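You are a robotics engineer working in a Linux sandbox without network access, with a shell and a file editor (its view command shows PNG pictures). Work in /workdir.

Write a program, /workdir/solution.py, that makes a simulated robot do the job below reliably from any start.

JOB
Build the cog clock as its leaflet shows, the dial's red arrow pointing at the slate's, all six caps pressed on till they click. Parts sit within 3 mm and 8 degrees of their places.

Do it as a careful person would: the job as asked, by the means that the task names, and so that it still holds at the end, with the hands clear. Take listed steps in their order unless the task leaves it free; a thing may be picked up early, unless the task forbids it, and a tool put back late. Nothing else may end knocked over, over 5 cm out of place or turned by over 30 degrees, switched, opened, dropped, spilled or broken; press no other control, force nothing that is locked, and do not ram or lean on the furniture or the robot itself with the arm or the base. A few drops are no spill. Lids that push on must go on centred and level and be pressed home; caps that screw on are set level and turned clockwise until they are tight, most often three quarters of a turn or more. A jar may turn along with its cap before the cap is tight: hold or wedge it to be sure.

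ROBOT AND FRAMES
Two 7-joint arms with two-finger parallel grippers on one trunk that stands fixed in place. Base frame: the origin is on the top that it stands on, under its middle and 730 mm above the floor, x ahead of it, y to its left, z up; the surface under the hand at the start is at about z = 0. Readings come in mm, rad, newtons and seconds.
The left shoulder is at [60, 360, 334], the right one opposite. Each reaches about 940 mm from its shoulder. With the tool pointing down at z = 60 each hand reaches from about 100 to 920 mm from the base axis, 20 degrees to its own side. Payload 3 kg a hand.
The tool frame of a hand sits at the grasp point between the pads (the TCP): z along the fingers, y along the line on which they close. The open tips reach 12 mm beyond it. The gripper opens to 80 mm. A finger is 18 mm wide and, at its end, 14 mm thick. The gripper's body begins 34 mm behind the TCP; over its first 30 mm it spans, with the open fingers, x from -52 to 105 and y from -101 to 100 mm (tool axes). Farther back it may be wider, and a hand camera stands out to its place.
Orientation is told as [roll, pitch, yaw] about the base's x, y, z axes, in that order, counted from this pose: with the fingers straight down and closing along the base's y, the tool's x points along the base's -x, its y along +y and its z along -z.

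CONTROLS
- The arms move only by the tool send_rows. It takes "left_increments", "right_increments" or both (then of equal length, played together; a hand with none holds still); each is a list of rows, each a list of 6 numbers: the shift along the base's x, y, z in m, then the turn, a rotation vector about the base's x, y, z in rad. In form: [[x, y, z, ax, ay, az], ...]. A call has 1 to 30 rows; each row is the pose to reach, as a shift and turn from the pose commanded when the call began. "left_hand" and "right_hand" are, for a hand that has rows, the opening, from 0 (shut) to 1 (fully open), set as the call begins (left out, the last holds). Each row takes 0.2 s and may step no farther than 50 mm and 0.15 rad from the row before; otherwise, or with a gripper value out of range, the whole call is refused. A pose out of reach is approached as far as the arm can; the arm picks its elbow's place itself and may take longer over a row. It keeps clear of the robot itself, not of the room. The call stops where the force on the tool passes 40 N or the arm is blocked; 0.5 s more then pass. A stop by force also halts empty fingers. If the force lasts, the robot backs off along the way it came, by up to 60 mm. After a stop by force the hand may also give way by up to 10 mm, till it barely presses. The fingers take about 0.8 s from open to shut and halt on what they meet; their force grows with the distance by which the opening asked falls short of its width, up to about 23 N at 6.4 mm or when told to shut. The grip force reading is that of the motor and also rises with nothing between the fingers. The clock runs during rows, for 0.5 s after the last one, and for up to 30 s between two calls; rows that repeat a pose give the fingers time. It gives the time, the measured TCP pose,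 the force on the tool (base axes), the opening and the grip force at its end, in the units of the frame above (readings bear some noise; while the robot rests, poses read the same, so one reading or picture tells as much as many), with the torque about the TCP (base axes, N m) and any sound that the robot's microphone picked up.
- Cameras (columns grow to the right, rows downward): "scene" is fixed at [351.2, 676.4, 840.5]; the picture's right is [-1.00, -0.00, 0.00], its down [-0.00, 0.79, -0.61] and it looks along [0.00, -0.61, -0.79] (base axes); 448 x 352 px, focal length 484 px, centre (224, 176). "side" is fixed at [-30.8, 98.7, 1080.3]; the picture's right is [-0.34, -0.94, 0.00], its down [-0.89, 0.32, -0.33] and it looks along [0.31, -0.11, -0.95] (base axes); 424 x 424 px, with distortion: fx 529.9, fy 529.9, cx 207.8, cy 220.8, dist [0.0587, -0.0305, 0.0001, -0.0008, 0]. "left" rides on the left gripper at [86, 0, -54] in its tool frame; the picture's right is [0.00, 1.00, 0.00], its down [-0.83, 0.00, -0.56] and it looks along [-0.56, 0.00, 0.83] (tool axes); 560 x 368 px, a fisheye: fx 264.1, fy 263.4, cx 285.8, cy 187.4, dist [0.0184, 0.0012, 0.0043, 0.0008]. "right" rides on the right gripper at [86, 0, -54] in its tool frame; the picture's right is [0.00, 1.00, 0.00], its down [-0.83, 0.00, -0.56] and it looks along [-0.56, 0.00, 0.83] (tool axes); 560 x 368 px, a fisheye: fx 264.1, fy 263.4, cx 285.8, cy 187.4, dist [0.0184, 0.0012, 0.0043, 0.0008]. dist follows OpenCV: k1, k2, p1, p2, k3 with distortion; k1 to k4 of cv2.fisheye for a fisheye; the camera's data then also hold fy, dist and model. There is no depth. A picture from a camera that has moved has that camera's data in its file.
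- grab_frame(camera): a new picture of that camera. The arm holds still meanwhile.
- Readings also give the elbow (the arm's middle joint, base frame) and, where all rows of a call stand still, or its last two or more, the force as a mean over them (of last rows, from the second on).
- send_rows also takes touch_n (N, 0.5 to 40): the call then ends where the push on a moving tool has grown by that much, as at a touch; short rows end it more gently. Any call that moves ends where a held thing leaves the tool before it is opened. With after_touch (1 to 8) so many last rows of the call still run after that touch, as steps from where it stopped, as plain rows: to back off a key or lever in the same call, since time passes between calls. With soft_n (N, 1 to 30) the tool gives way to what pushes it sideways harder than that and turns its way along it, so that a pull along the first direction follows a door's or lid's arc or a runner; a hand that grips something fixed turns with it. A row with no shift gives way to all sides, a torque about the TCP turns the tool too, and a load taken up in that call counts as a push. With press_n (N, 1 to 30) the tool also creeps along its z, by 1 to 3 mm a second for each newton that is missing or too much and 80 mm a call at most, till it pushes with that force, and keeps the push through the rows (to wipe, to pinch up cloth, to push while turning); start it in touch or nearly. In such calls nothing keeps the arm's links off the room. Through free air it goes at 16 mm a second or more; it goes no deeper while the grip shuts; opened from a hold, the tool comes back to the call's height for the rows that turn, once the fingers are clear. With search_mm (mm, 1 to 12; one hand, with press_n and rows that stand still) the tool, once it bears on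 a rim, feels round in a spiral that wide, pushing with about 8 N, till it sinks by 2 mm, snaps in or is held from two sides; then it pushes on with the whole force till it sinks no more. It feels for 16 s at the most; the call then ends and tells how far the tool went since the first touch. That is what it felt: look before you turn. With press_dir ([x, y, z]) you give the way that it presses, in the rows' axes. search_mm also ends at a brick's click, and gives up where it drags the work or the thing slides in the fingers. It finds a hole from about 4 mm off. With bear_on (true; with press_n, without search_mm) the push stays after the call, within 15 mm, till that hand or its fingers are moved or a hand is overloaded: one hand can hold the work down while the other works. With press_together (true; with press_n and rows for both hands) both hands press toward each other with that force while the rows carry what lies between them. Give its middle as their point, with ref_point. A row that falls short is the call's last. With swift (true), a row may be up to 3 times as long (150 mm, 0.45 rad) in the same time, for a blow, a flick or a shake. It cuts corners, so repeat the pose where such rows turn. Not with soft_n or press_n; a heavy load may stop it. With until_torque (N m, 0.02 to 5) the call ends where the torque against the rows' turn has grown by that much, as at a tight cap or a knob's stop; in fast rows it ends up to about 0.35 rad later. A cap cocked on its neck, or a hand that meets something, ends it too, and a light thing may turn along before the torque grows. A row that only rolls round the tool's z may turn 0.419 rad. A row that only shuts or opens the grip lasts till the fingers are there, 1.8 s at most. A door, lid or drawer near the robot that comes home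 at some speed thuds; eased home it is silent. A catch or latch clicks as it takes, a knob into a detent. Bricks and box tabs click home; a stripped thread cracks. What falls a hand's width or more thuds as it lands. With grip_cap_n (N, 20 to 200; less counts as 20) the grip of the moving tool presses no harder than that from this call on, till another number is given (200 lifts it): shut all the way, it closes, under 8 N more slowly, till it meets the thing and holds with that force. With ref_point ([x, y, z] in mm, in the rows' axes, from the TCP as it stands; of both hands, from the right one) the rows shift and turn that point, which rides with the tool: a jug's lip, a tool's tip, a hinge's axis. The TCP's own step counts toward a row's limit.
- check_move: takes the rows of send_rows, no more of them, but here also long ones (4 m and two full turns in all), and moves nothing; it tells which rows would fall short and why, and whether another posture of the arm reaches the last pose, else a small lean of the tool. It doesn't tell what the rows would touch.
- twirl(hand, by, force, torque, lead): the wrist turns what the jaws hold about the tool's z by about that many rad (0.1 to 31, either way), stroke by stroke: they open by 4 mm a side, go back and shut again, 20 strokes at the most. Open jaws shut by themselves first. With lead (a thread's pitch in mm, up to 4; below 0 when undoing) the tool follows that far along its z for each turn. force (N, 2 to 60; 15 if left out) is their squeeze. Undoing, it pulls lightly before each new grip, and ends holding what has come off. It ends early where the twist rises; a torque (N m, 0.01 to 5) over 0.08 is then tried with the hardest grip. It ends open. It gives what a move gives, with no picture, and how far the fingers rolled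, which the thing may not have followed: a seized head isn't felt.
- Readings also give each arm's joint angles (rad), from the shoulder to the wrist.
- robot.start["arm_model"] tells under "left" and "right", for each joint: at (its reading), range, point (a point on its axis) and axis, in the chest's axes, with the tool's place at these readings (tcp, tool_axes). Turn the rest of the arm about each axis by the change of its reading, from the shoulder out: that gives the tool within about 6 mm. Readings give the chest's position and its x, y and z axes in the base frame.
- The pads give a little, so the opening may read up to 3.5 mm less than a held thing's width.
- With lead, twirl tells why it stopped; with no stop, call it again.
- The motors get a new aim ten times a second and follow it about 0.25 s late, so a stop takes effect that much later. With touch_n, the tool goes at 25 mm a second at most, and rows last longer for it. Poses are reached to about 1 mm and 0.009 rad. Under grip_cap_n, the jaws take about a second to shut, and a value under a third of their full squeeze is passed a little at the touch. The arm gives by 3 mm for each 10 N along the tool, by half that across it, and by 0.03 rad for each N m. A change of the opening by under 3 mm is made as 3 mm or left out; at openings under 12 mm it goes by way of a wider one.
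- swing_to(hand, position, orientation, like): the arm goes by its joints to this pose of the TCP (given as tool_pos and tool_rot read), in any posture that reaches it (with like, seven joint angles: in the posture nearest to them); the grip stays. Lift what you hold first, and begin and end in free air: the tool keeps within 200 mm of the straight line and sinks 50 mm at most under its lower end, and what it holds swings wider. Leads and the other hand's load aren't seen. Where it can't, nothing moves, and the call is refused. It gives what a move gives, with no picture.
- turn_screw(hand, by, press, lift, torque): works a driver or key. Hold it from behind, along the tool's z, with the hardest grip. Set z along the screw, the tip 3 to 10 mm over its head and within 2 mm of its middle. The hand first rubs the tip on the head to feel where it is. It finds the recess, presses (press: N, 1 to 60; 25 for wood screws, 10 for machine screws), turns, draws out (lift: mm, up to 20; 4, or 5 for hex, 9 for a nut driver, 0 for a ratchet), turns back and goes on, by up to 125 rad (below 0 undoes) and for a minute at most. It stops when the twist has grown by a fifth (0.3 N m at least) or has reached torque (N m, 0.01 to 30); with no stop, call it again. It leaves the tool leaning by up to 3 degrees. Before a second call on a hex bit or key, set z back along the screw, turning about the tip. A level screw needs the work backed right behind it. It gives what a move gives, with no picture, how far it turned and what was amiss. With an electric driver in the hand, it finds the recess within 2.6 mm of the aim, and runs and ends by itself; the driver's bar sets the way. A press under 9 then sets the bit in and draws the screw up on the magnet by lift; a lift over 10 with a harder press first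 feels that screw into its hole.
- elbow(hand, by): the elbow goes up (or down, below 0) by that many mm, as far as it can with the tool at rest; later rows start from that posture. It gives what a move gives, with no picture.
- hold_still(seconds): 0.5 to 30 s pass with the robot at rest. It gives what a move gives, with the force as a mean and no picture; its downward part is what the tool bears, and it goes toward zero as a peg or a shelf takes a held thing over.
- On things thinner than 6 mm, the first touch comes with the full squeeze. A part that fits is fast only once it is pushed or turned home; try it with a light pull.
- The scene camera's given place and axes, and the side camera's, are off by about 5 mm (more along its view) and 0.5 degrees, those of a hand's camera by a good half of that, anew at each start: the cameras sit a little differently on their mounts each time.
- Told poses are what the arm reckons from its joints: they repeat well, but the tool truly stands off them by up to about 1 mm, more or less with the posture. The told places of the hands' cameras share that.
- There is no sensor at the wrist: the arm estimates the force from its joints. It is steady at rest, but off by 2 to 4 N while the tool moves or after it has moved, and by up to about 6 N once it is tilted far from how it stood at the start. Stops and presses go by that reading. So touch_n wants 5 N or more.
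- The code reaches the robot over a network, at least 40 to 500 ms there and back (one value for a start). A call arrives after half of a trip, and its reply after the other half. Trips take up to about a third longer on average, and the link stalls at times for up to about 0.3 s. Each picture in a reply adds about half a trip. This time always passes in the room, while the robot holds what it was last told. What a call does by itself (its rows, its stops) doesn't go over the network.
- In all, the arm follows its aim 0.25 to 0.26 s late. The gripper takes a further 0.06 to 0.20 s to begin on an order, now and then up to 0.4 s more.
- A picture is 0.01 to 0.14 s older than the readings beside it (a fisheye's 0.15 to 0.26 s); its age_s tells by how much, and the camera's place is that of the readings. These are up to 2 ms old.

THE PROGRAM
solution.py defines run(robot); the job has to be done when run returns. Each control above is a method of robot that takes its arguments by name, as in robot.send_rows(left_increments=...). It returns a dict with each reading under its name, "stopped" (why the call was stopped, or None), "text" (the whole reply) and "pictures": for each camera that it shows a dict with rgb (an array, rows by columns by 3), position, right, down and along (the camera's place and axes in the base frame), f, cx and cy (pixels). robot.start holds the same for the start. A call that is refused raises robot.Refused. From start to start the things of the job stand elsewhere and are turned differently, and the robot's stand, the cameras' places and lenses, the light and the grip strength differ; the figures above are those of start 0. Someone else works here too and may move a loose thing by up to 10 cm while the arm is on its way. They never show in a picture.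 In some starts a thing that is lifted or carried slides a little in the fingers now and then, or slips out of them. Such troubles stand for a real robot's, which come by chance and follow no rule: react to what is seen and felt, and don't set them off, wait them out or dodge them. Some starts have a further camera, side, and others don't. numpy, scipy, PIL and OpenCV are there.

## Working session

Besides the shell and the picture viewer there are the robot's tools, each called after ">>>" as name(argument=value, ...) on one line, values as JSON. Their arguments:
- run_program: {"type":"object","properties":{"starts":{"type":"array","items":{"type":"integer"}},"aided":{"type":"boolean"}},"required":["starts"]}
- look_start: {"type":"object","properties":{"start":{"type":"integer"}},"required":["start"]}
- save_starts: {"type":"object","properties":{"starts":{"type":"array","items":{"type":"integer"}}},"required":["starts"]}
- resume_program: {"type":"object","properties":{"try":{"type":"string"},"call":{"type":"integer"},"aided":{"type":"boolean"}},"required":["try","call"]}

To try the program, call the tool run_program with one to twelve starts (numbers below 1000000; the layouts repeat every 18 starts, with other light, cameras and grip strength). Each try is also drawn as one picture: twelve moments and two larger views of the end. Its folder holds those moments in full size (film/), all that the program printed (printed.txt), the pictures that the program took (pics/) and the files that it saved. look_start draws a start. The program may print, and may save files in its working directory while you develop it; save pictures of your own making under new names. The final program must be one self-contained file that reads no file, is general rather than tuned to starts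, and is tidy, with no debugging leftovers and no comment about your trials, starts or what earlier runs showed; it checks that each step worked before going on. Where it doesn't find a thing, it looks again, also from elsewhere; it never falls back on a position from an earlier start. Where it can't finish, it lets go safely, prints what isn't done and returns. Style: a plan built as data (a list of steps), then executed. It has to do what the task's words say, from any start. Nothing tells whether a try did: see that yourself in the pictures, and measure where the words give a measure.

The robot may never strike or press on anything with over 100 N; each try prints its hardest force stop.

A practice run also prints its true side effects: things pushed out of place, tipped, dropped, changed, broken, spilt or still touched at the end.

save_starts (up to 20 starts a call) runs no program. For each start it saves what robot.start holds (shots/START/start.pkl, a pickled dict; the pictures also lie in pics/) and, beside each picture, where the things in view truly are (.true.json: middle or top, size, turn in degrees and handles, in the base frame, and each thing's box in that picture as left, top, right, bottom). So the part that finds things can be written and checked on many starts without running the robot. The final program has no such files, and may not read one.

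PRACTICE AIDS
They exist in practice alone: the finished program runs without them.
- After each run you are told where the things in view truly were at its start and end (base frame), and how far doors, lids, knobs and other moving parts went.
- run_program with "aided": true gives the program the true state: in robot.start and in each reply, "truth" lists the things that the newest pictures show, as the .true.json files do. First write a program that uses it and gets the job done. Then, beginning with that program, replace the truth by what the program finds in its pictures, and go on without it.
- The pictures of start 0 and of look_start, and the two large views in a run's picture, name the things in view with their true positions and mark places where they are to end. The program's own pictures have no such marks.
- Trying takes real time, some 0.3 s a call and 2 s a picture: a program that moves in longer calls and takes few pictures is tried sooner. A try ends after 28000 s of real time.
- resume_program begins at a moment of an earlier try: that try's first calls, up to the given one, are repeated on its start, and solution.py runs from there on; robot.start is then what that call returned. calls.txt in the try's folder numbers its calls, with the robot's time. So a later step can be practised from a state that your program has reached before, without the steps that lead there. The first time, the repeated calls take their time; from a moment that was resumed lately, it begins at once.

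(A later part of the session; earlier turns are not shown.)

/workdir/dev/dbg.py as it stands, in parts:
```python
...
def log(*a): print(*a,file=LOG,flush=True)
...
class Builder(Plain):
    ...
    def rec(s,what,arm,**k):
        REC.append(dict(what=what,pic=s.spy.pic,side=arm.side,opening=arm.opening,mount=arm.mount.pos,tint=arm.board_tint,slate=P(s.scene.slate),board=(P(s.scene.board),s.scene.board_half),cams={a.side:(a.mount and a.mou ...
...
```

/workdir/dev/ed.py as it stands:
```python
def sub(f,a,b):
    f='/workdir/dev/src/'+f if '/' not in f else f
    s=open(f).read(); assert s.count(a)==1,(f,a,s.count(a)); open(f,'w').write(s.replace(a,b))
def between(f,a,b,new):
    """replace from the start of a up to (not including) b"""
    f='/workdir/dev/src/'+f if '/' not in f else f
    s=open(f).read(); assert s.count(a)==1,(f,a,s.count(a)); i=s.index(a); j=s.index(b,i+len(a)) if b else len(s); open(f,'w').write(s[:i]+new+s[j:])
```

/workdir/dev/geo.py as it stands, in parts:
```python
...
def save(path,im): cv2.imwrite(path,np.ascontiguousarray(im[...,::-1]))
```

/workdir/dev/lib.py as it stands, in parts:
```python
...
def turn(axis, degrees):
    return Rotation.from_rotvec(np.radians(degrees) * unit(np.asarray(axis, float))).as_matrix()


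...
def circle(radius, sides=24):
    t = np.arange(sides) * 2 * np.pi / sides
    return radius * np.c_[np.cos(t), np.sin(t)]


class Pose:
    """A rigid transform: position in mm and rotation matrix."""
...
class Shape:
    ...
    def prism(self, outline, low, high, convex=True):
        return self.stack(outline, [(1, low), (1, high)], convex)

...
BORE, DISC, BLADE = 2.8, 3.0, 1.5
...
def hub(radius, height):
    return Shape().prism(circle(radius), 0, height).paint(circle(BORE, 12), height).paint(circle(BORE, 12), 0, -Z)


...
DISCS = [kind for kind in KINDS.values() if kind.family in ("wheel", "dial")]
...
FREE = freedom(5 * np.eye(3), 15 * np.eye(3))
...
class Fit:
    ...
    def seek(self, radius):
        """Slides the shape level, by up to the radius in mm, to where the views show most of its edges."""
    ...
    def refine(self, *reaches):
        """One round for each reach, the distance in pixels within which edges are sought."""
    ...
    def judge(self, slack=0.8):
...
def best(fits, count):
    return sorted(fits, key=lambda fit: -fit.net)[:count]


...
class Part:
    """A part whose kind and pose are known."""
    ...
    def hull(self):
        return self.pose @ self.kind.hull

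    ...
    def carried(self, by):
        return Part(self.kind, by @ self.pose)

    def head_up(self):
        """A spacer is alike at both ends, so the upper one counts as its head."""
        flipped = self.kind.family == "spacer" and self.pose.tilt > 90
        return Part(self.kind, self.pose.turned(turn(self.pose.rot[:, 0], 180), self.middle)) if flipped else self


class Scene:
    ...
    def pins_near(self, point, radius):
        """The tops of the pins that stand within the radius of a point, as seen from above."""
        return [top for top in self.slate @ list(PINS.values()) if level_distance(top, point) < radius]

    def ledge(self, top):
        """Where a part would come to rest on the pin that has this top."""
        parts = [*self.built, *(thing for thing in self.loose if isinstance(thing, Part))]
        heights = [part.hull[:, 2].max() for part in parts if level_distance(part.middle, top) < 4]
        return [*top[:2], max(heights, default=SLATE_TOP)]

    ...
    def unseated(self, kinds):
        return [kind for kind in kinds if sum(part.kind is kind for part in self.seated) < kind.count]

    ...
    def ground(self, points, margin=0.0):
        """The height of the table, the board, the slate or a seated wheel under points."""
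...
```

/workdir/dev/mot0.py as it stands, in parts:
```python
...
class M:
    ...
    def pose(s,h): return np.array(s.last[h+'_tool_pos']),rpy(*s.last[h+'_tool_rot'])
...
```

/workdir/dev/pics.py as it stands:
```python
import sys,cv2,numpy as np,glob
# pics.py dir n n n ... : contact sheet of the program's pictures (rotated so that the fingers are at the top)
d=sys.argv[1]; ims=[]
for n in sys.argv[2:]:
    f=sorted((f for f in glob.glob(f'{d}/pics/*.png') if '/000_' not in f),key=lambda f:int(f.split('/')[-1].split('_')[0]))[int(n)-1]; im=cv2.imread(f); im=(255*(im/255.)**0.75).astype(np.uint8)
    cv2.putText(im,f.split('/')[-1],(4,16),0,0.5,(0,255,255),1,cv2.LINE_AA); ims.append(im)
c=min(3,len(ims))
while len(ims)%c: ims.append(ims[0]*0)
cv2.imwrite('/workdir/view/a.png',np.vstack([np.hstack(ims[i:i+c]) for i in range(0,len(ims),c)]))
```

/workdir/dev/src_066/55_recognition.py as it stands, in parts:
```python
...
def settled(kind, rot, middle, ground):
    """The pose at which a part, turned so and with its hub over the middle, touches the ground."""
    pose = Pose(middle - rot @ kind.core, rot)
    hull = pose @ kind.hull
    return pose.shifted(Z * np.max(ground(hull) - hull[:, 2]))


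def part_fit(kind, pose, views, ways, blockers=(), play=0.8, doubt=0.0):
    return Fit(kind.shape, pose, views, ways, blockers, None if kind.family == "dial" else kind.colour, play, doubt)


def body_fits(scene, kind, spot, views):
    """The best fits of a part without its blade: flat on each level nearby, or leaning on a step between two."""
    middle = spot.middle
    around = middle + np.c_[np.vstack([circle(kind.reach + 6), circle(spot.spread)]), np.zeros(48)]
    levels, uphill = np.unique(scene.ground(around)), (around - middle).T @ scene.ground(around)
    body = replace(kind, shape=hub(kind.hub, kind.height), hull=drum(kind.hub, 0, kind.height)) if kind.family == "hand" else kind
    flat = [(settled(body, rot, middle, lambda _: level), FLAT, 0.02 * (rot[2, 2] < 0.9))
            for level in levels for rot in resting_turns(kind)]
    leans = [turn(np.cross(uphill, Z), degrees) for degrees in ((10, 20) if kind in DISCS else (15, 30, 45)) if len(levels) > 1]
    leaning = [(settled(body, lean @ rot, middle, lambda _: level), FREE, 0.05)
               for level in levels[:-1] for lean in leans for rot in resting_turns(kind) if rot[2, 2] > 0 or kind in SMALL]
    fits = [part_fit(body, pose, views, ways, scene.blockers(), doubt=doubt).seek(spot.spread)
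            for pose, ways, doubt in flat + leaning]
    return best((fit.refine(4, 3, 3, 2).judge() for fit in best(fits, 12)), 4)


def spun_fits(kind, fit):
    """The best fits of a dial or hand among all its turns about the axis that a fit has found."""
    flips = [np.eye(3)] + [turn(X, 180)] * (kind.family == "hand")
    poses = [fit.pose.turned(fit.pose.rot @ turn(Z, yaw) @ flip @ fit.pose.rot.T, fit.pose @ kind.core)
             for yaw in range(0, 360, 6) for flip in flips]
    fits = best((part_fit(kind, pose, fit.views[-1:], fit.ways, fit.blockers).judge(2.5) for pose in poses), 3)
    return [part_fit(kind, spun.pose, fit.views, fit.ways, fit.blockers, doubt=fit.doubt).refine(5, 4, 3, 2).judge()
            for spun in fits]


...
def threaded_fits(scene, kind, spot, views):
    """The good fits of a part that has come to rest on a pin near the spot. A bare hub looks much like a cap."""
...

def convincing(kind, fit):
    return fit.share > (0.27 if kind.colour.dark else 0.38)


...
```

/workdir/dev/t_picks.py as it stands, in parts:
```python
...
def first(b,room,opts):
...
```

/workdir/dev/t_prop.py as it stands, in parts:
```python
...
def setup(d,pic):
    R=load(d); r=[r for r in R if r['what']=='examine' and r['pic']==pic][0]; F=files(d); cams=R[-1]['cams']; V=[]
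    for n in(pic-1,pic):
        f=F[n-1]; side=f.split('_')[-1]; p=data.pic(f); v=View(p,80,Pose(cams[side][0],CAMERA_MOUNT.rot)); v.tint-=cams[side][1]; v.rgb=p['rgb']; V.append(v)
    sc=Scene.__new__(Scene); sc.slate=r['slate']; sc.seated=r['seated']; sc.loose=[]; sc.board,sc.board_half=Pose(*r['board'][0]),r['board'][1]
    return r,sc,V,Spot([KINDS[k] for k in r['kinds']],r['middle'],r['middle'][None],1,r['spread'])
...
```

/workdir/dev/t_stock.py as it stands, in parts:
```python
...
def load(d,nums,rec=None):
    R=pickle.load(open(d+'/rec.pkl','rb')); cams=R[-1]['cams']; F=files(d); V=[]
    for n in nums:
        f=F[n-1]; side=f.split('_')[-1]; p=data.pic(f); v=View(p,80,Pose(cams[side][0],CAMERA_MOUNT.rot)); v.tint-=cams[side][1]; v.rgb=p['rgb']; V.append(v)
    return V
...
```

```bash
cd /workdir/dev && cat > e1.py <<'EOF'
from ed import *
f='55_recognition.py'
sub(f,'''def body_fits(scene, kind, spot, views):
    """The best fits of a part without its blade: flat on each level nearby, or leaning on a step between two."""
    middle = spot.middle
    around = middle + np.c_[np.vstack([circle(kind.reach + 6), circle(spot.spread)]), np.zeros(48)]
''','''def fringe(kind, spot):
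    """Points around a spot, on whose ground a part there may rest."""
    return spot.middle + np.c_[np.vstack([circle(kind.reach + 6), circle(spot.spread)]), np.zeros(48)]


def body_fits(scene, kind, spot, views):
    """The best fits of a part without its blade: flat on each level nearby, or leaning on a step between two."""
    middle, around = spot.middle, fringe(kind, spot)
''')
sub(f,'''    """The best fits of a dial or hand among all its turns about the axis that a fit has found."""''',
'''    """The best fits of a part among all its turns about the axis that a fit has found."""''')
between(f,'def convincing(kind, fit):',None,'''def resting_fits(scene, kind, spot, views):
    """The good fits of a part that lies about flat, or sits on a pin."""
    fits = body_fits(scene, kind, spot, views)
    if kind.period == 360:
        fits = [spun for fit in fits[:2] for spun in spun_fits(kind, fit)]
    fits += [part_fit(kind, fit.pose, views, FREE, fit.blockers, doubt=0.05).refine(5, 4, 3, 3, 2, 2).judge()
             for fit in best(fits, 3)]
    return [fit for fit in fits + threaded_fits(scene, kind, spot, views) if fit.share > (0.27 if kind.colour.dark else 0.38)]


def propped_fits(scene, kind, spot, views):
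    """The good fits of a part that leans at any angle, as against a pin. A wheel's spokes are left out at first.

    Caps and dark parts are not sought so: among that many poses, some would fit anywhere.
    """
    if kind.family == "cap" or kind.colour.dark:
        return []
    ring = hub(8, 12).prism(circle(kind.reach - 7.5, 36)[::-1], 0, DISC, convex=False)
    body, blockers = replace(kind, shape=ring) if kind.family == "wheel" else kind, scene.blockers()
    ledges = [scene.ledge(top)[2] for top in scene.pins_near(spot.middle, spot.spread)]
    rots = [turn(Z, yaw) @ turn(X, tilt) for tilt in range(15, 180 if kind in DISCS else 91, 15)
            for yaw in np.linspace(0, 360, round(18 * np.sin(np.radians(tilt))), endpoint=False)]
    poses = [settled(body, rot, spot.middle, lambda _: level)
             for level in np.unique([*scene.ground(fringe(kind, spot)), *ledges]) for rot in rots]
    fits = best((part_fit(body, pose, views, FREE, blockers, doubt=-0.2).seek(spot.spread) for pose in poses), 20)
    fits = best((fit.refine(8, 6, 4, 3, 3, 2).judge() for fit in fits), 3)
    if kind.period:
        fits = [spun for fit in fits for spun in spun_fits(kind, fit)]
    return [fit for fit in fits if fit.share > 0.48]


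def recognise(scene, kinds, spot, views):
    """The loose part that the views show at the spot, or None. It can lie neither in the ground nor in a seated part."""
    for search in resting_fits, propped_fits:
        found = []
        for kind in scene.unseated(kinds):
            for fit in search(scene, kind, spot, views):
                part = Part(kind, fit.pose)
                sunk = np.max(scene.ground(part.hull, -4) - part.hull[:, 2], initial=0)
                if sunk < 4 and all(np.linalg.norm(part.middle - other.middle) > 6 for other in scene.built):
                    found.append((fit.net, part.carried(Pose(sunk * Z))))
        if found:
            return max(found, key=lambda entry: entry[0])[1].head_up()
    return None
''')
EOF
python e1.py && rm e1.py && grep -n "convincing" src/*.py dbg.py; cd .. && python dev/build.py dev/dbg.py && cd dev && cat > t_prop2.py <<'EOF'
from t_prop import *
for pic in (58,128,130):
    r,sc,V,spot=setup('/workdir/runs/071_start1503',pic); t=time.process_time()
    p=recognise(sc,spot.kinds,spot,V); print(pic,p and (p.kind.name,p.middle.round(1),round(p.pose.tilt)),round(time.process_time()-t))
EOF
timeout 550 python t_prop2.py
```

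```text
58 ('teal wheel', array([ 330.6, -100.8,   45.6]), 39) 149
128 ('teal wheel', array([ 330.6, -100.6,   44.8]), 38) 67
130 ('teal wheel', array([ 330.9, -100.7,   45.1]), 39) 102
```

>>> run_program(starts=[1503,1601], aided=true)

```text
start 1503: the program ran to its end; ended at 1684 s after 1134 calls; force stops 0; side effects: none; picture: runs/072_start1503/film.png
truly, at the start (base frame, mm): slate plaque middle [315.0, 0.0, 52.0], turned -90.0 degrees; big brass wheel middle [330.0, 300.0, 18.0], turned -123.0 degrees; copper wheel middle [402.0, 171.0, 18.0], turned -103.0 degrees; short spacer middle [153.0, 156.0, 17.0], turned -19.0 degrees; big steel wheel middle [457.0, -331.0, 18.0], turned -93.0 degrees; teal wheel middle [427.0, -235.0, 18.0], turned -17.0 degrees; short spacer middle [158.0, 200.0, 17.0], turned -78.0 degrees; small brass wheel middle [315.0, 190.0, 18.0], turned -90.0 degrees; middle spacer middle [131.0, 248.0, 10.0], turned -68.0 degrees; tall spacer middle [103.0, 168.0, 15.0], turned 104.0 degrees; clock dial middle [259.0, -278.0, 18.0], turned 155.0 degrees; hour hand middle [112.0, 46.0, 5.0], turned -128.0 degrees; minute hand middle [173.0, -52.0, 17.0], turned -167.0 degrees; pearl cap middle [63.0, 159.0, 6.0], turned -140.0 degrees; pearl cap middle [187.0, -144.0, 18.0], turned 114.0 degrees; pearl cap middle [-29.0, 111.0, 6.0], turned -106.0 degrees
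truly, at the end (base frame, mm): slate plaque middle [313.0, -3.0, 52.0], turned -90.0 degrees; big brass wheel middle [343.0, 61.0, 30.0], turned -90.0 degrees; copper wheel middle [289.0, 73.0, 40.0], turned -161.0 degrees; short spacer middle [330.0, -81.0, 29.0], turned -55.0 degrees; big steel wheel middle [279.0, -65.0, 30.0], turned -19.0 degrees; teal wheel middle [330.0, -81.0, 40.0], turned 0.0 degrees; short spacer middle [290.0, 73.0, 29.0], turned 68.0 degrees; small brass wheel middle [365.0, -53.0, 50.0], turned -91.0 degrees; middle spacer middle [365.0, -53.0, 34.0], turned -139.0 degrees; tall spacer middle [314.0, -3.0, 39.0], turned 105.0 degrees; clock dial middle [297.0, -264.0, 18.0], turned 164.0 degrees; hour hand middle [112.0, 46.0, 5.0], turned -128.0 degrees; minute hand middle [173.0, -53.0, 17.0], turned -167.0 degrees; pearl cap middle [290.0, 73.0, 52.0], turned -124.0 degrees; pearl cap middle [279.0, -65.0, 42.0], turned 74.0 degrees; pearl cap middle [427.0, 393.0, 6.0], turned 25.0 degrees
cap: the fingers met something on their way to the cap
cap: the cap slipped out of the fingers
cap: the cap has jammed or tipped on its pin
cap: the dial slipped out of the fingers
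cap: the fingers did not close squarely on the cap
cap: the fingers did not close squarely on the cap
Stopping: no hand can get at the cap.
Not done: the cap on the upper right pin.
Not done: the dial on the centre pin.
Not done: the hour hand on the centre pin.
Not done: the minute hand on the centre pin.
Not done: the cap on the centre pin.

start 1601: the program ran to its end; ended at 1989 s after 1269 calls; force stops 0; side effects: none; picture: runs/072_start1601/film.png
truly, at the start (base frame, mm): slate plaque middle [315.0, -50.0, 52.0], turned -90.0 degrees; big brass wheel middle [421.0, 239.0, 18.0], turned 24.0 degrees; copper wheel middle [446.0, 145.0, 18.0], turned -97.0 degrees; short spacer middle [178.0, 112.0, 17.0], turned 108.0 degrees; big steel wheel middle [403.0, -393.0, 18.0], turned -11.0 degrees; teal wheel middle [427.0, -215.0, 18.0], turned 65.0 degrees; short spacer middle [148.0, 243.0, 17.0], turned 157.0 degrees; small brass wheel middle [309.0, 158.0, 18.0], turned 157.0 degrees; middle spacer middle [248.0, 120.0, 22.0], turned -56.0 degrees; tall spacer middle [96.0, 257.0, 15.0], turned -123.0 degrees; clock dial middle [285.0, -342.0, 18.0], turned -90.0 degrees; hour hand middle [173.0, -379.0, 17.0], turned 37.0 degrees; minute hand middle [153.0, -52.0, 17.0], turned 122.0 degrees; pearl cap middle [96.0, 77.0, 6.0], turned 122.0 degrees; pearl cap middle [120.0, -222.0, 6.0], turned -175.0 degrees; pearl cap middle [149.0, 190.0, 18.0], turned -31.0 degrees
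truly, at the end (base frame, mm): slate plaque middle [316.0, -47.0, 52.0], turned -90.0 degrees; big brass wheel middle [346.0, 17.0, 30.0], turned -30.0 degrees; copper wheel middle [292.0, 29.0, 40.0], turned -162.0 degrees; short spacer middle [333.0, -125.0, 29.0], turned 95.0 degrees; big steel wheel middle [282.0, -109.0, 30.0], turned -90.0 degrees; teal wheel middle [333.0, -125.0, 40.0], turned 180.0 degrees; short spacer middle [292.0, 29.0, 29.0], turned 128.0 degrees; small brass wheel middle [368.0, -97.0, 50.0], turned 150.0 degrees; middle spacer middle [368.0, -97.0, 34.0], turned -57.0 degrees; tall spacer middle [316.0, -47.0, 39.0], turned -104.0 degrees; clock dial middle [316.0, -47.0, 60.0], turned -90.0 degrees; hour hand middle [321.0, -38.0, 71.0], turned -32.0 degrees; minute hand middle [324.0, -62.0, 80.0], turned -150.0 degrees; pearl cap middle [333.0, -125.0, 52.0], turned 124.0 degrees; pearl cap middle [346.0, 17.0, 42.0], turned -169.0 degrees; pearl cap middle [316.0, -47.0, 91.0], turned -31.0 degrees
hour hand: the hour hand has jammed or tipped on its pin
The clock is built.
```

```bash
cd /workdir && grep -n "STEP\|TROUBLE\|FAILED" runs/072_start1503/log.txt | tail -22; awk '/STEP.*cap upper right/{f=1} f' runs/072_start1503/log.txt | cut -c1-230 | head -120
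```

```text
1:STEP 4 big steel wheel lower right t 7 cpu 1
13:STEP 76 big brass wheel upper left t 115 cpu 10
25:STEP 128 tall spacer centre t 192 cpu 14
36:STEP 180 middle spacer upper right t 267 cpu 16
52:STEP 269 short spacer left t 400 cpu 30
64:STEP 333 short spacer right t 493 cpu 37
75:STEP 385 teal wheel right t 568 cpu 41
86:STEP 426 copper wheel left t 628 cpu 44
97:STEP 474 small brass wheel upper right t 700 cpu 47
108:STEP 520 cap lower right t 763 cpu 50
121:STEP 576 cap upper left t 849 cpu 53
138:STEP 633 cap left t 933 cpu 56
142:  TROUBLE the fingers met something on their way to the cap
159:STEP 730 cap right t 1067 cpu 60
171:  TROUBLE the cap slipped out of the fingers
202:  TROUBLE the cap has jammed or tipped on its pin
216:STEP 942 cap upper right t 1420 cpu 142
234:  TROUBLE the dial slipped out of the fingers
241:  TROUBLE the fingers did not close squarely on the cap
255:  TROUBLE the fingers did not close squarely on the cap
261:FAILED no hand can get at the cap
STEP 942 cap upper right t 1420 cpu 142
 examine 961 p111 [152.0, -300.8, 17.0] 10 -> ('cap', [154.1, -300.9, 18.0], 'tilt 0') 2s
 take 961 cap 96 None  0s
  # 963 check (row 17: the arm would meet the robot's body; short by 5.0 mm and 0.0 rad; no clear postur
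  # 971 check (row 20: the arm would meet the robot's body; short by 5.0 mm and 0.0 rad; no clear postur
  # 973 check (row 29: the arm would meet the robot's body; short by 8.0 mm and 0.0 rad; no clear postur
 take 974 cap 2736 None  12s
  # 978 check (row 16: the arm would meet the robot's body; short by 10.0 mm and 0.0 rad; no clear postu
  # 980 check (row 16: the arm would meet the robot's body; short by 13.0 mm and 0.0 rad; no clear postu
  # 982 check (row 16: the arm would meet the robot's body; short by 6.0 mm and 0.0 rad; no clear postur
  # 987 check (row 21: the arm would meet the robot's body; short by 10.0 mm and 0.0 rad; no clear postu
  # 989 check (row 23: the arm would meet the robot's body; short by 13.0 mm and 0.0 rad; no clear postu
  # 991 check (row 24: the arm would meet the robot's body; short by 6.0 mm and 0.0 rad; no clear postur
 take 992 cap 2736 None  6s
 push 992 cap [154.1, -300.9, 18.0] False 0s
 examine 1009 p113 [258.9, -279.5, 17.0] 10 -> ('dial', [258.5, -278.6, 18.0], 'e[-0.5, -0.6, 0.0] tilt 0/0 ey -0.5') 2s
 take 1019 dial 288 ('right', 15.0, 'hub', [-6.7, -0.0, 10.9], 'tilt', 50, 'yaw', 65, 'j', [0.2, -0.0, 2.7]) p114 sh0.76 d[1.1, 0.4] 10s
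  # 1021 send_rows {} [342.1, -237.9, 55.3] F [-1.1, 0.1, -0.4] w 0.0 the held thing left the tool 
  TROUBLE the dial slipped out of the fingers
 take 1022 cap 96 None  0s
  # 1023 check (row 16: the arm would meet the robot's body; short by 5.0 mm and 0.0 rad; no clear postur
  # 1025 check (row 16: the arm would meet the robot's body; short by 5.0 mm and 0.0 rad; no clear postur
  # 1027 check (row 16: the arm would meet the robot's body; short by 6.0 mm and 0.0 rad; no clear postur
  # 1029 check (row 15: the arm would meet the robot's body; short by 6.0 mm and 0.0 rad; no clear postur
  # 1040 check (row 4: the arm would meet the robot's body; short by 5.0 mm and 0.0 rad; no clear posture
  TROUBLE the fingers did not close squarely on the cap
 examine 1060 p117 [154.1, -300.9, 18.0] 10 -> ('cap', [157.9, -311.6, 20.0], 'tilt 90') 1s
 take 1060 cap 0 None  0s
  # 1062 check (row 15: the arm would meet the robot's body; short by 10.0 mm and 0.0 rad; no clear postu
  # 1070 check (row 22: the arm would meet the robot's body; short by 10.0 mm and 0.0 rad; no clear postu
  # 1072 check (row 29: the arm would meet the robot's body; short by 4.0 mm and 0.0 rad; no clear postur
  # 1074 check (row 29: the arm would meet the robot's body; short by 11.0 mm and 0.0 rad; no clear postu
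  # 1079 check (row 15: the arm would meet the robot's body; short by 4.0 mm and 0.0 rad; no clear postur
  # 1081 check (row 16: the arm would meet the robot's body; short by 6.0 mm and 0.0 rad; no clear postur
  # 1086 check (row 29: the arm would meet the robot's body; short by 8.0 mm and 0.0 rad; no clear postur
  # 1088 check (row 29: the arm would meet the robot's body; short by 8.0 mm and 0.0 rad; no clear postur
  # 1090 check (row 21: the arm would meet the robot's body; short by 4.0 mm and 0.0 rad; no clear postur
  # 1092 check (row 21: the arm would meet the robot's body; short by 5.0 mm and 0.0 rad; no clear postur
 take 1093 cap 252 None  3s
  TROUBLE the fingers did not close squarely on the cap
 examine 1128 p120 [157.9, -311.6, 20.0] 10 -> ('cap', [142.7, -318.6, 20.4], 'tilt 94') 1s
 take 1128 cap 0 None  0s
 take 1128 cap 480 None  3s
 take 1128 cap 2640 None  5s
 push 1128 cap [142.7, -318.6, 20.4] False 0s
FAILED no hand can get at the cap
END 1134 p120 t 1684 cpu 208
```

View /workdir/runs/072_start1503/film.png

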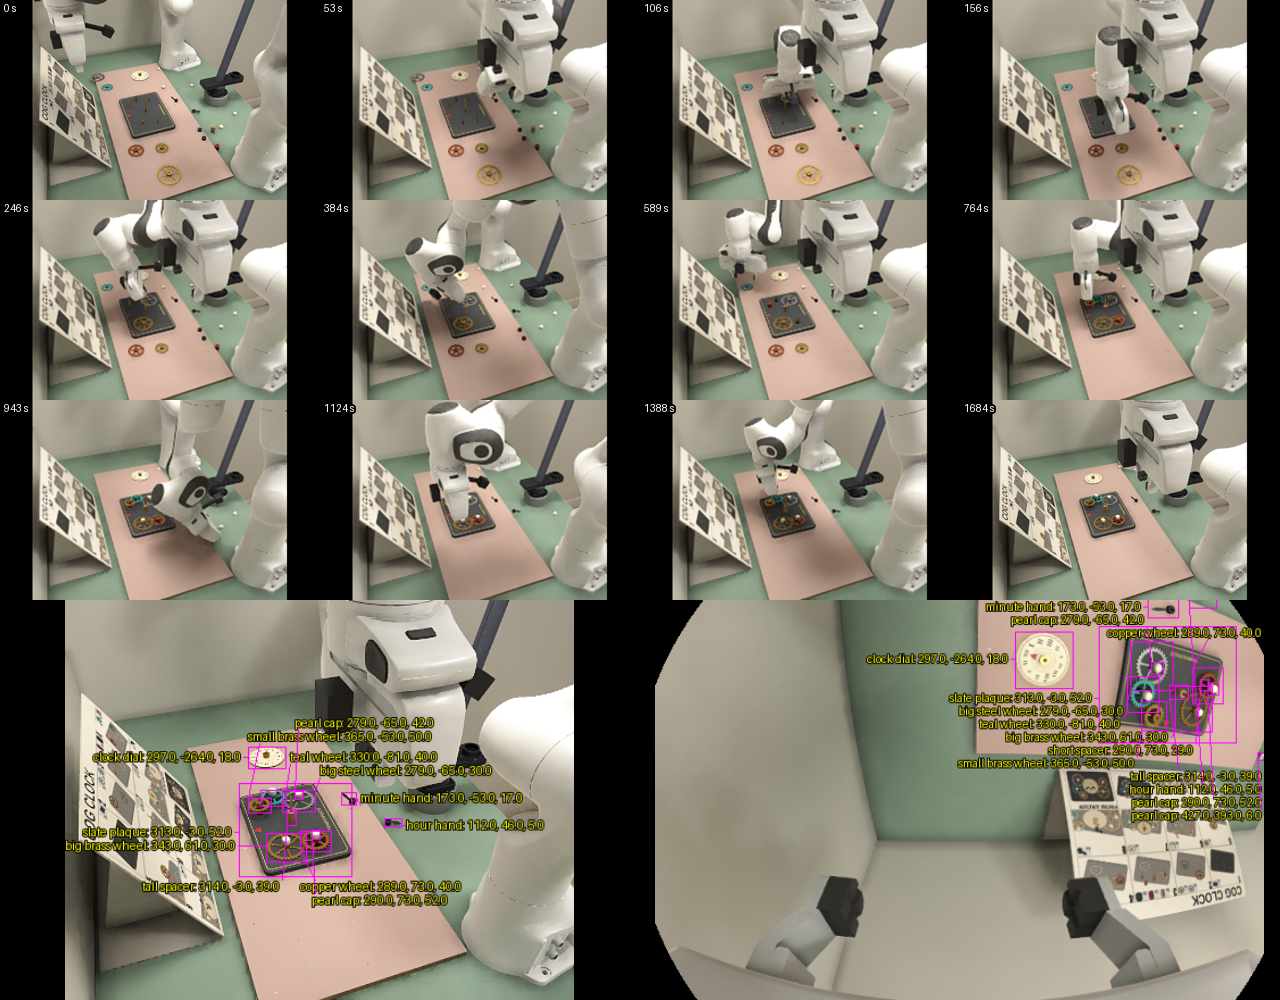

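```bash
cd /workdir && for d in runs/*; do s=${d##*start}; if [[ $s =~ ^[0-9]+$ ]] && (( s % 18 == 9 )); then echo "$d: $(tail -n 8 $d/printed.txt 2>/dev/null | grep -v 'Not done' | tr '\n' '|' | cut -c1-260)"; [ -f $d/log.txt ] && grep -n "\[15[0-9]\.[0-9], -\(29\|30\)" $d/log.txt | head -3 | cut -c1-170; fi; done; python dev/brief.py 072_start1503 1020 | head -70 | cut -c1-200
```

```text
runs/006_start9: right go [315.  15. 129.] -> [315.2  15.  129.3] rot [0.0, 0.002, 1.573] F [-1.7, -0.5, 0.9] w 79.9 0.0 stop None t 55.1 []|right go [325.5  10.8 129. ] -> [325.3  11.4 129.2] rot [0.0, 0.002, 0.794] F [0.5, 1.2, 1.2] w 79.9 0.0 stop None t 57.7 []|right go [3
runs/008_start9:    q [0.311, 0.283, 0.255, 2.025, 0.244, 1.365, 0.459] []|right go [368.5 -60.4 173.4] -> [368.9 -60.4 173.9] rot [0.007, 0.457, 0.803] F [1.4, 1.2, -0.4] w 79.9 0.1 stop None t 25.4 []|   q [0.408, 0.161, 0.368, 2.278, -0.065, 1.175, 0.023] []|right go [200. 
runs/014_start9: spots 18 fails 0|
runs/021_start9: 
2:STEP 36 ['cap'] [153.4, -300.0, 17.0] t 47 cpu 7
3: examine 49 p11 [153.4, -300.0, 17.0] 10 -> ('cap', [154.9, -299.1, 18.0], 'tilt 0') 2s
runs/023_start9: 
runs/025_start9: copper wheel: the copper wheel is no longer where it was|cap: the cap slipped out of the fingers|Stopping: no hand can get at the cap.|
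runs/027_start9: hour hand: the hour hand is no longer where it was|Stopping: no hand can get at the hour hand.|
240: examine 1312 p149 [153.7, -300.1, 17.0] 10 -> ('cap', [155.0, -298.9, 18.0], 'tilt 0') 3s
runs/029_start9: big steel wheel: the big steel wheel slipped out of the fingers|cap: the fingers met something on their way to the cap|hour hand: the hour hand slipped out of the fingers|hour hand: the hour hand does not show where it was|hour hand: the hour hand slipped out 
167: examine 928 p104 [154.0, -300.6, 17.0] 10 -> ('cap', [155.3, -298.9, 18.0], 'tilt 0') 2s
182: examine 990 p107 [155.3, -298.9, 18.0] 10 -> ('cap', [155.0, -298.9, 18.0], 'tilt 0') 1s
272: push 1207 cap [155.0, -298.9, 18.0] False 0s
runs/033_start9: 
runs/037_start117: cap: the fingers met something on their way to the cap|cap: the fingers met something on their way to the cap|The clock is built.|
166: examine 815 p88 [150.0, -302.5, 17.0] 10 -> ('cap', [154.1, -301.1, 18.0], 'tilt 0') 2s
179: examine 879 p91 [154.1, -301.1, 18.0] 10 -> ('cap', [154.0, -300.9, 18.0], 'tilt 0') 1s
268: push 1086 cap [154.0, -300.9, 18.0] False 0s
runs/046_start585: The clock is built.|
runs/062_start1071: cap: the fingers met something on their way to the cap|The clock is built.|
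155: examine 816 p88 [153.3, -302.4, 17.0] 10 -> ('cap', [155.7, -300.4, 18.0], 'tilt 0') 2s
171: examine 879 p91 [155.7, -300.4, 18.0] 10 -> ('cap', [155.7, -300.5, 18.0], 'tilt 0') 1s
305: push 1181 cap [155.7, -300.5, 18.0] False 0s
runs/065_start9: cap: the cap slipped out of the fingers|cap: the cap slipped out of the fingers|dial: the dial slipped out of the fingers|hour hand: the hour hand slipped out of the fingers|hour hand: the hour hand slipped out of the fingers|minute hand: the minute hand slipp
runs/066_start1485: cap: the fingers met something on their way to the cap|dial: the dial slipped out of the fingers|hour hand: the fingers met something on their way to the hour hand|hour hand: the fingers met something on their way to the hour hand|cap: the cap can't be brought
runs/067_start1485: cap: the cap does not show where it was|dial: the dial slipped out of the fingers|hour hand: the fingers met something on their way to the hour hand|hour hand: the fingers met something on their way to the hour hand|hour hand: the hour hand slipped out of the 
227: examine 900 p107 [153.8, -299.3, 17.0] 10 -> ('cap', [156.1, -298.2, 18.0], 'tilt 0') 2s
231: examine 930 p110 [156.1, -298.2, 18.0] 10 -> ('cap', [155.9, -298.3, 18.0], 'tilt 0') 1s
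236: examine 962 p113 [155.9, -298.3, 18.0] 10 -> ('cap', [156.1, -298.3, 18.0], 'tilt 0') 1s
runs/067_start1503: cap: the fingers met something on their way to the cap|cap: the cap does not show where it was|cap: the fingers met something on their way to the cap|cap: the fingers met something on their way to the cap|cap: the fingers met something on their way to the cap|
183: examine 817 p100 [151.8, -301.7, 17.0] 10 -> ('cap', [154.0, -300.8, 18.0], 'tilt 0') 2s
187: examine 847 p103 [154.0, -300.8, 18.0] 10 -> ('cap', [154.0, -300.8, 18.0], 'tilt 0') 1s
200: examine 895 p106 [154.0, -300.8, 18.0] 10 -> ('cap', [154.2, -300.8, 18.0], 'tilt 0') 1s
runs/068_start1503: 
runs/071_start1485: hour hand: the fingers met something on their way to the hour hand|hour hand: the fingers met something on their way to the hour hand|The clock is built.|
202: examine 848 p102 [153.6, -299.4, 17.0] 10 -> ('cap', [156.0, -298.4, 18.0], 'tilt 0') 2s
233: push 921 cap [156.0, -298.4, 18.0] False 0s
runs/071_start1503: 
98: examine 769 p104 [152.3, -301.6, 17.0] 10 -> ('cap', [154.2, -300.5, 18.0], 'tilt 0') 3s
runs/072_start1503: cap: the fingers did not close squarely on the cap|cap: the fingers did not close squarely on the cap|Stopping: no hand can get at the cap.|
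217: examine 961 p111 [152.0, -300.8, 17.0] 10 -> ('cap', [154.1, -300.9, 18.0], 'tilt 0') 2s
230: push 992 cap [154.1, -300.9, 18.0] False 0s
242: examine 1060 p117 [154.1, -300.9, 18.0] 10 -> ('cap', [157.9, -311.6, 20.0], 'tilt 90') 1s
== 072_start1503
  # 1021 send_rows {} [342.1 -237.9 55.3] F [-1.1 0.1 -0.4] w 0.0 the held thing left the tool
  TROUBLE the dial slipped out of the fingers
 take 1022 cap 96 None  0s
(5 checks)  TROUBLE the fingers did not close squarely on the cap
 examine 1060 p117 [154.1 -300.9 18.0] 10 -> (cap [157.9 -311.6 20.0] tilt 90) 1s
 take 1060 cap 0 None  0s
(10 checks) take 1093 cap 252 None  3s
  TROUBLE the fingers did not close squarely on the cap
 examine 1128 p120 [157.9 -311.6 20.0] 10 -> (cap [142.7 -318.6 20.4] tilt 94) 1s
 take 1128 cap 0 None  0s
 take 1128 cap 480 None  3s
 take 1128 cap 2640 None  5s
 push 1128 cap [142.7 -318.6 20.4] False 0s
FAILED no hand can get at the cap
END 1134 p120 t 1684 cpu 208
```

```bash
cd /workdir && python dev/pics.py runs/072_start1503 111 115 116 117 118 119 && ls view/a.png
```

```text
view/a.png
```

View /workdir/view/a.png

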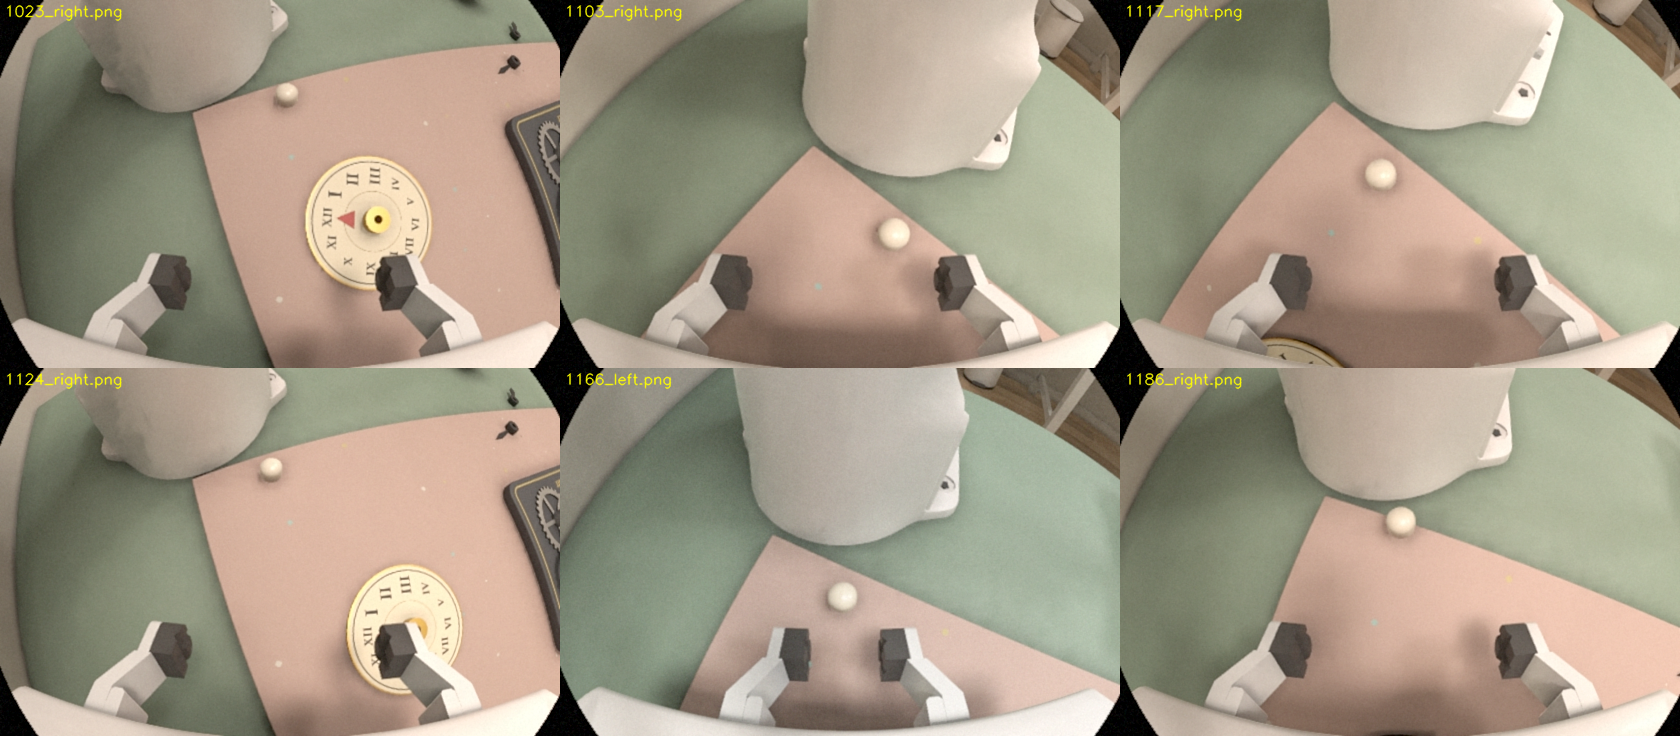

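```bash
cd /workdir && sed -n '1022,1048p;1093,1112p' runs/072_start1503/calls.txt | cut -c1-220; for r in 037_start117 062_start1071 071_start1485; do echo == $r; grep -A6 "push .* cap \[15" runs/$r/log.txt | grep -v check | cut -c1-200 | head -8; grep "take .* cap .*tilt', 5[0-9]" runs/$r/log.txt | cut -c1-200; done
```

```text
1022 1561.6 s check_move
1023 1562.8 s send_rows
1024 1565.2 s send_rows
1025 1567.2 s send_rows
1026 1569.3 s send_rows
1027 1570.5 s send_rows
1028 1571.9 s send_rows
1029 1573.7 s send_rows
1030 1574.0 s check_move
1031 1575.2 s swing_to
1032 1575.5 s check_move
1033 1577.2 s send_rows
1034 1579.1 s send_rows
1035 1579.4 s grab_frame
1036 1580.1 s check_move
1037 1581.9 s send_rows
1038 1584.0 s swing_to
1039 1584.4 s check_move
1040 1586.0 s send_rows
1041 1587.7 s send_rows
1042 1588.0 s grab_frame
1043 1593.1 s send_rows
1044 1593.4 s check_move
1045 1593.7 s check_move
1046 1594.1 s check_move
1047 1595.7 s send_rows
1048 1597.5 s swing_to
1093 1645.8 s swing_to
1094 1646.1 s check_move
1095 1648.2 s swing_to
1096 1650.2 s swing_to
1097 1650.6 s check_move
1098 1652.4 s swing_to
1099 1652.7 s check_move
1100 1654.5 s send_rows
1101 1656.3 s send_rows
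1102 1658.3 s send_rows
1103 1658.6 s grab_frame
1104 1659.3 s check_move
1105 1661.1 s send_rows
1106 1663.2 s swing_to
1107 1663.5 s check_move
1108 1665.1 s send_rows
1109 1666.9 s send_rows
1110 1667.2 s grab_frame
1111 1677.7 s send_rows
1112 1678.1 s check_move
== 037_start117
 push 1086 cap [154.0, -300.9, 18.0] False 0s
 examine 1102 p93 [258.5, -279.8, 17.0] 10 -> ('dial', [258.5, -278.9, 18.0], 'tilt 0') 2s
 take 1110 dial 288 ('right', 14.8, 'hub', [-7.9, -0.0, 11.5], 'tilt', 50, 'yaw', 64, 'j', [0.2, -0.1, 2.7]) p94 sh0.57 d[0.1, 0.5] 10s
 aside 1115 [356.8, -229.4, 18.1] tilt 0
 take 1115 cap 96 None  0s
 take 1128 cap 2760 ('right', 14.8, 'hub', [-7.7, 0.0, 12.8], 'tilt', 56, 'yaw', 31, 'j', [0.3, 0.0, 2.9]) p95 sh0.59 d[-0.3, -0.3] 13s
 aside 1134 [376.4, -449.6, 6.6] tilt 4
 take 729 cap 4320 ('left', 14.8, 'hub', [-7.7, -0.0, 12.0], 'tilt', 56, 'yaw', 152, 'j', [0.3, 0.0, 2.9]) p81 sh0.63 d[0.2, 0.5] 47s
 take 1128 cap 2760 ('right', 14.8, 'hub', [-7.7, 0.0, 12.8], 'tilt', 56, 'yaw', 31, 'j', [0.3, 0.0, 2.9]) p95 sh0.59 d[-0.3, -0.3] 13s
== 062_start1071
 push 1181 cap [155.7, -300.5, 18.0] False 0s
 examine 1197 p93 [260.2, -279.3, 17.0] 10 -> ('dial', [260.4, -278.1, 18.0], 'tilt 0') 2s
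 take 1206 dial 288 ('right', 14.8, 'hub', [-9.3, 0.0, 11.8], 'tilt', 50, 'yaw', 80, 'j', [0.2, -0.0, 2.8]) p94 sh0.55 d[-0.3, 0.3] 11s
 aside 1211 [358.8, -233.0, 18.1] tilt 0
 take 1211 cap 96 None  0s
 take 1225 cap 2760 ('right', 14.7, 'hub', [-7.9, 0.0, 11.8], 'tilt', 56, 'yaw', 34, 'j', [0.3, 0.0, 2.9]) p95 sh0.59 d[-0.5, 0.0] 14s
 aside 1231 [378.5, -453.2, 6.6] tilt 4
 take 735 cap 4320 ('left', 14.7, 'hub', [-8.2, -0.0, 12.2], 'tilt', 56, 'yaw', 141, 'j', [0.3, 0.0, 2.9]) p81 sh0.56 d[-0.3, -1.3] 48s
 take 1225 cap 2760 ('right', 14.7, 'hub', [-7.9, 0.0, 11.8], 'tilt', 56, 'yaw', 34, 'j', [0.3, 0.0, 2.9]) p95 sh0.59 d[-0.5, 0.0] 14s
== 071_start1485
 push 921 cap [156.0, -298.4, 18.0] False 0s
 examine 938 p104 [260.3, -276.6, 17.0] 10 -> ('dial', [260.5, -276.3, 18.0], 'e[1.5, 1.7, 0.0] tilt 0/0 ey -0.7') 2s
 take 948 dial 288 ('right', 14.7, 'hub', [-7.1, 0.0, 9.9], 'tilt', 50, 'yaw', 79, 'j', [0.2, -0.0, 2.8]) p105 sh0.80 d[1.1, 0.4] 10s
  # 951 send_rows {'touch_n': 7} [363.0, -227.6, 31.7] F [-0.6, 1.4, 2.9] w 14.5 touch 
 aside 953 [363.0, -230.6, 18.1] tilt 0
 take 953 cap 96 None  0s
  # 968 send_rows {} [161.4, -294.9, 32.5] F [-2.2, 1.0, 1.8] w 14.5 the arm was blocked (forearm on something outside) 
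 take 760 cap 4320 ('left', 14.5, 'hub', [-8.4, -0.0, 11.7], 'tilt', 56, 'yaw', 142, 'j', [0.3, 0.0, 2.9]) p94 sh0.47 d[-0.6, 0.3] 49s
 take 968 cap 2688 ('right', 14.5, 'hub', [-7.8, -0.0, 11.6], 'tilt', 56, 'yaw', 33, 'j', [0.7, 0.9, 2.8]) p106 sh0.63 d[-0.2, 0.1] 12s
```

```bash
cd /workdir/dev && cat > t_sweep.py <<'EOF'
import glob,pickle,re,os,numpy as np
for d in sorted(glob.glob('/workdir/runs/0[3-9]*')):
    if not os.path.exists(d+'/rec.pkl'): continue
    try: R=pickle.load(open(d+'/rec.pkl','rb'))
    except Exception as e: continue
    L=open(d+'/log.txt').read().split('\n')
    for r in R:
        if r['what']=='take' and r['opening']>45 and not any(w in r['part'][0] for w in('wheel','dial')):
            m=[l for l in L if l.startswith(' take') and f" p{r['pic']} " in l]
            s=int(d.split('start')[1])
            print(d[14:],s%18,r['part'][0],np.round(r['part'][1][0]).astype(int).tolist(),'z%.1f'%r['part'][1][1][2,2],round(r['opening']),re.sub(r"[',]",'',re.search(r"'hub.*'yaw'",m[0]).group(0)) if m and 'hub' in m[0] else 'FAILED')
EOF
python t_sweep.py | sort -k2,2n -k3,3 | cut -c1-130
```

```text
038_start238 4 cap [60, 245, 0] z1.0 80 hub [-8.3 -0.0 11.7] tilt 56 yaw
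062_start1030 4 cap [62, 245, 0] z1.0 80 hub [-7.4 0.0 11.3] tilt 56 yaw
030_start8 8 cap [38, 199, 0] z1.0 80 hub [-6.1 -0.0 8.7] tilt 53 yaw
030_start8 8 cap [6, 238, 0] z1.0 80 hub [-2.9 0.0 11.5] tilt 40 yaw
037_start98 8 hour hand [42, -225, 0] z1.0 52 hub [-7.5 0.0 11.7] tilt 50 yaw
033_start9 9 cap [-29, 111, 0] z1.0 80 hub [-7.3 -0.0 11.6] tilt 56 yaw
037_start117 9 cap [-29, 110, 0] z1.0 80 hub [-7.7 -0.0 12.0] tilt 56 yaw
037_start117 9 cap [154, -301, 12] z1.0 79 FAILED
062_start1071 9 cap [156, -300, 12] z1.0 79 FAILED
067_start1485 9 cap [-29, 112, 0] z1.0 53 hub [-7.7 0.0 12.0] tilt 56 yaw
067_start1485 9 cap [153, -296, 20] z0.3 80 FAILED
067_start1485 9 cap [156, -298, 12] z1.0 79 FAILED
067_start1485 9 cap [156, -298, 12] z1.0 80 FAILED
067_start1485 9 cap [156, -298, 12] z1.0 80 FAILED
067_start1503 9 cap [-30, 110, 0] z1.0 53 hub [-3.4 0.0 12.2] tilt 50 yaw
067_start1503 9 cap [153, -304, 20] z0.0 53 FAILED
067_start1503 9 cap [153, -304, 20] z0.2 53 FAILED
067_start1503 9 cap [154, -301, 12] z1.0 78 FAILED
067_start1503 9 cap [154, -301, 12] z1.0 79 FAILED
067_start1503 9 cap [154, -301, 12] z1.0 79 FAILED
067_start1503 9 cap [154, -301, 12] z1.0 79 FAILED
067_start1503 9 cap [154, -301, 12] z1.0 79 FAILED
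067_start1503 9 cap [154, -301, 12] z1.0 79 FAILED
067_start1503 9 cap [154, -301, 12] z1.0 79 FAILED
067_start1503 9 cap [154, -301, 12] z1.0 79 FAILED
067_start1503 9 cap [154, -301, 12] z1.0 79 FAILED
067_start1503 9 cap [154, -301, 12] z1.0 79 FAILED
067_start1503 9 cap [154, -301, 12] z1.0 79 FAILED
067_start1503 9 cap [154, -301, 12] z1.0 79 FAILED
067_start1503 9 cap [154, -301, 12] z1.0 79 FAILED
067_start1503 9 cap [154, -301, 12] z1.0 79 FAILED
072_start1503 9 cap [154, -301, 12] z1.0 79 FAILED
067_start1485 9 hour hand [122, 40, 9] z-1.0 78 hub [6.6 0.0 11.8] tilt 22 yaw
071_start1485 9 hour hand [122, 40, 9] z-1.0 78 hub [5.7 -0.0 10.6] tilt 22 yaw
038_start298 10 short spacer [163, 309, 8] z0.0 79 hub [-5.9 0.0 9.8] tilt 46 yaw
062_start1090 10 short spacer [170, 311, 8] z0.1 79 hub [2.6 -0.0 11.5] tilt 30 yaw
044_start318 12 cap [131, -456, 0] z1.0 53 hub [-7.5 0.0 11.4] tilt 53 yaw
031_start14 14 short spacer [172, 212, 8] z0.1 80 hub [-3.2 0.0 9.9] tilt 30 yaw
031_start14 14 tall spacer [150, 302, 8] z0.0 79 hub [-2.6 -0.0 12.7] tilt 46 yaw
038_start356 14 tall spacer [151, 301, 8] z0.0 53 hub [-0.0 0.0 13.8] tilt 30 yaw
049_start644 14 tall spacer [148, 301, 8] z0.0 53 hub [-0.1 0.0 16.0] tilt 30 yaw
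057_start896 14 tall spacer [149, 301, 8] z0.0 52 FAILED
057_start896 14 tall spacer [149, 301, 8] z0.0 52 FAILED
057_start896 14 tall spacer [149, 301, 8] z0.0 52 FAILED
057_start896 14 tall spacer [149, 301, 8] z0.0 52 FAILED
057_start896 14 tall spacer [149, 301, 8] z0.0 52 FAILED
057_start896 14 tall spacer [149, 301, 8] z0.0 52 FAILED
057_start896 14 tall spacer [149, 301, 8] z0.0 52 FAILED
057_start896 14 tall spacer [149, 302, 8] z0.0 52 FAILED
057_start896 14 tall spacer [149, 302, 8] z0.0 52 FAILED
062_start1130 14 tall spacer [149, 299, 8] z0.0 53 hub [0.2 0.0 15.0] tilt 30 yaw
037_start35 17 cap [14, -197, 0] z1.0 80 hub [-7.8 -0.0 11.5] tilt 56 yaw
031_start17 17 tall spacer [70, 246, 8] z0.0 68 hub [-5.8 0.0 11.5] tilt 56 yaw
031_start17 17 tall spacer [98, 256, 0] z1.0 80 FAILED
035_start17 17 tall spacer [69, 248, 8] z0.0 69 hub [-6.2 0.0 11.7] tilt 56 yaw
035_start17 17 tall spacer [97, 256, 0] z1.0 80 FAILED
062_start1205 17 tall spacer [96, 256, 0] z1.0 80 FAILED
```

```bash
cd /workdir && python - <<'EOF'
from PIL import Image
import glob
d='runs/072_start1503/pics/'
items=[('1023_right',287,95),('1103_right',333,232),('1117_right',260,173),('1124_right',271,100),('1166_left',282,228),('1186_right',281,153)]
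W=Image.new('RGB',(6*240,240))
for i,(n,x,y) in enumerate(items):
    W.paste(Image.open(d+n+'.png').crop((x-30,y-30,x+30,y+30)).resize((240,240),Image.BICUBIC),(i*240,0))
W.save('view/a.png')
EOF
cd dev && python - <<'EOF'
import pickle,numpy as np
R=pickle.load(open('/workdir/runs/072_start1503/rec.pkl','rb'))
for r in R:
    if r['pic']>=110:
        print(r['what'],r['pic'],r['side'],r['opening'],[(t['centre'],t.get('tilt')) for t in r['truth'] if 'cap' in t['name']], r.get('found') and np.round(r['found'][1][1][:,2],2))
EOF
```

```text
examine 111 right 80.0 [([290.0, 73.0, 52.0], 0), ([279.0, -65.0, 42.0], 0), ([427.0, 393.0, 6.0], 180)] [0. 0. 1.]
examine 113 right 80.0 [([290.0, 73.0, 52.0], 0), ([279.0, -65.0, 42.0], 0), ([427.0, 393.0, 6.0], 180)] [0. 0. 1.]
take 114 right 26.6 [([290.0, 73.0, 52.0], 0), ([279.0, -65.0, 42.0], 0), ([427.0, 393.0, 6.0], 180)] None
take 115 right 78.8 [([290.0, 73.0, 52.0], 0), ([279.0, -65.0, 42.0], 0), ([427.0, 393.0, 6.0], 180)] None
examine 117 right 79.2 [([290.0, 73.0, 52.0], 0), ([279.0, -65.0, 42.0], 0), ([427.0, 393.0, 6.0], 180)] [0.82 0.57 0.  ]
take 118 left 30.0 [([290.0, 73.0, 52.0], 0), ([279.0, -65.0, 42.0], 0), ([427.0, 393.0, 6.0], 180)] None
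examine 120 right 79.6 [([290.0, 73.0, 52.0], 0), ([279.0, -65.0, 42.0], 0), ([427.0, 393.0, 6.0], 180)] [ 0.84  0.54 -0.07]
```

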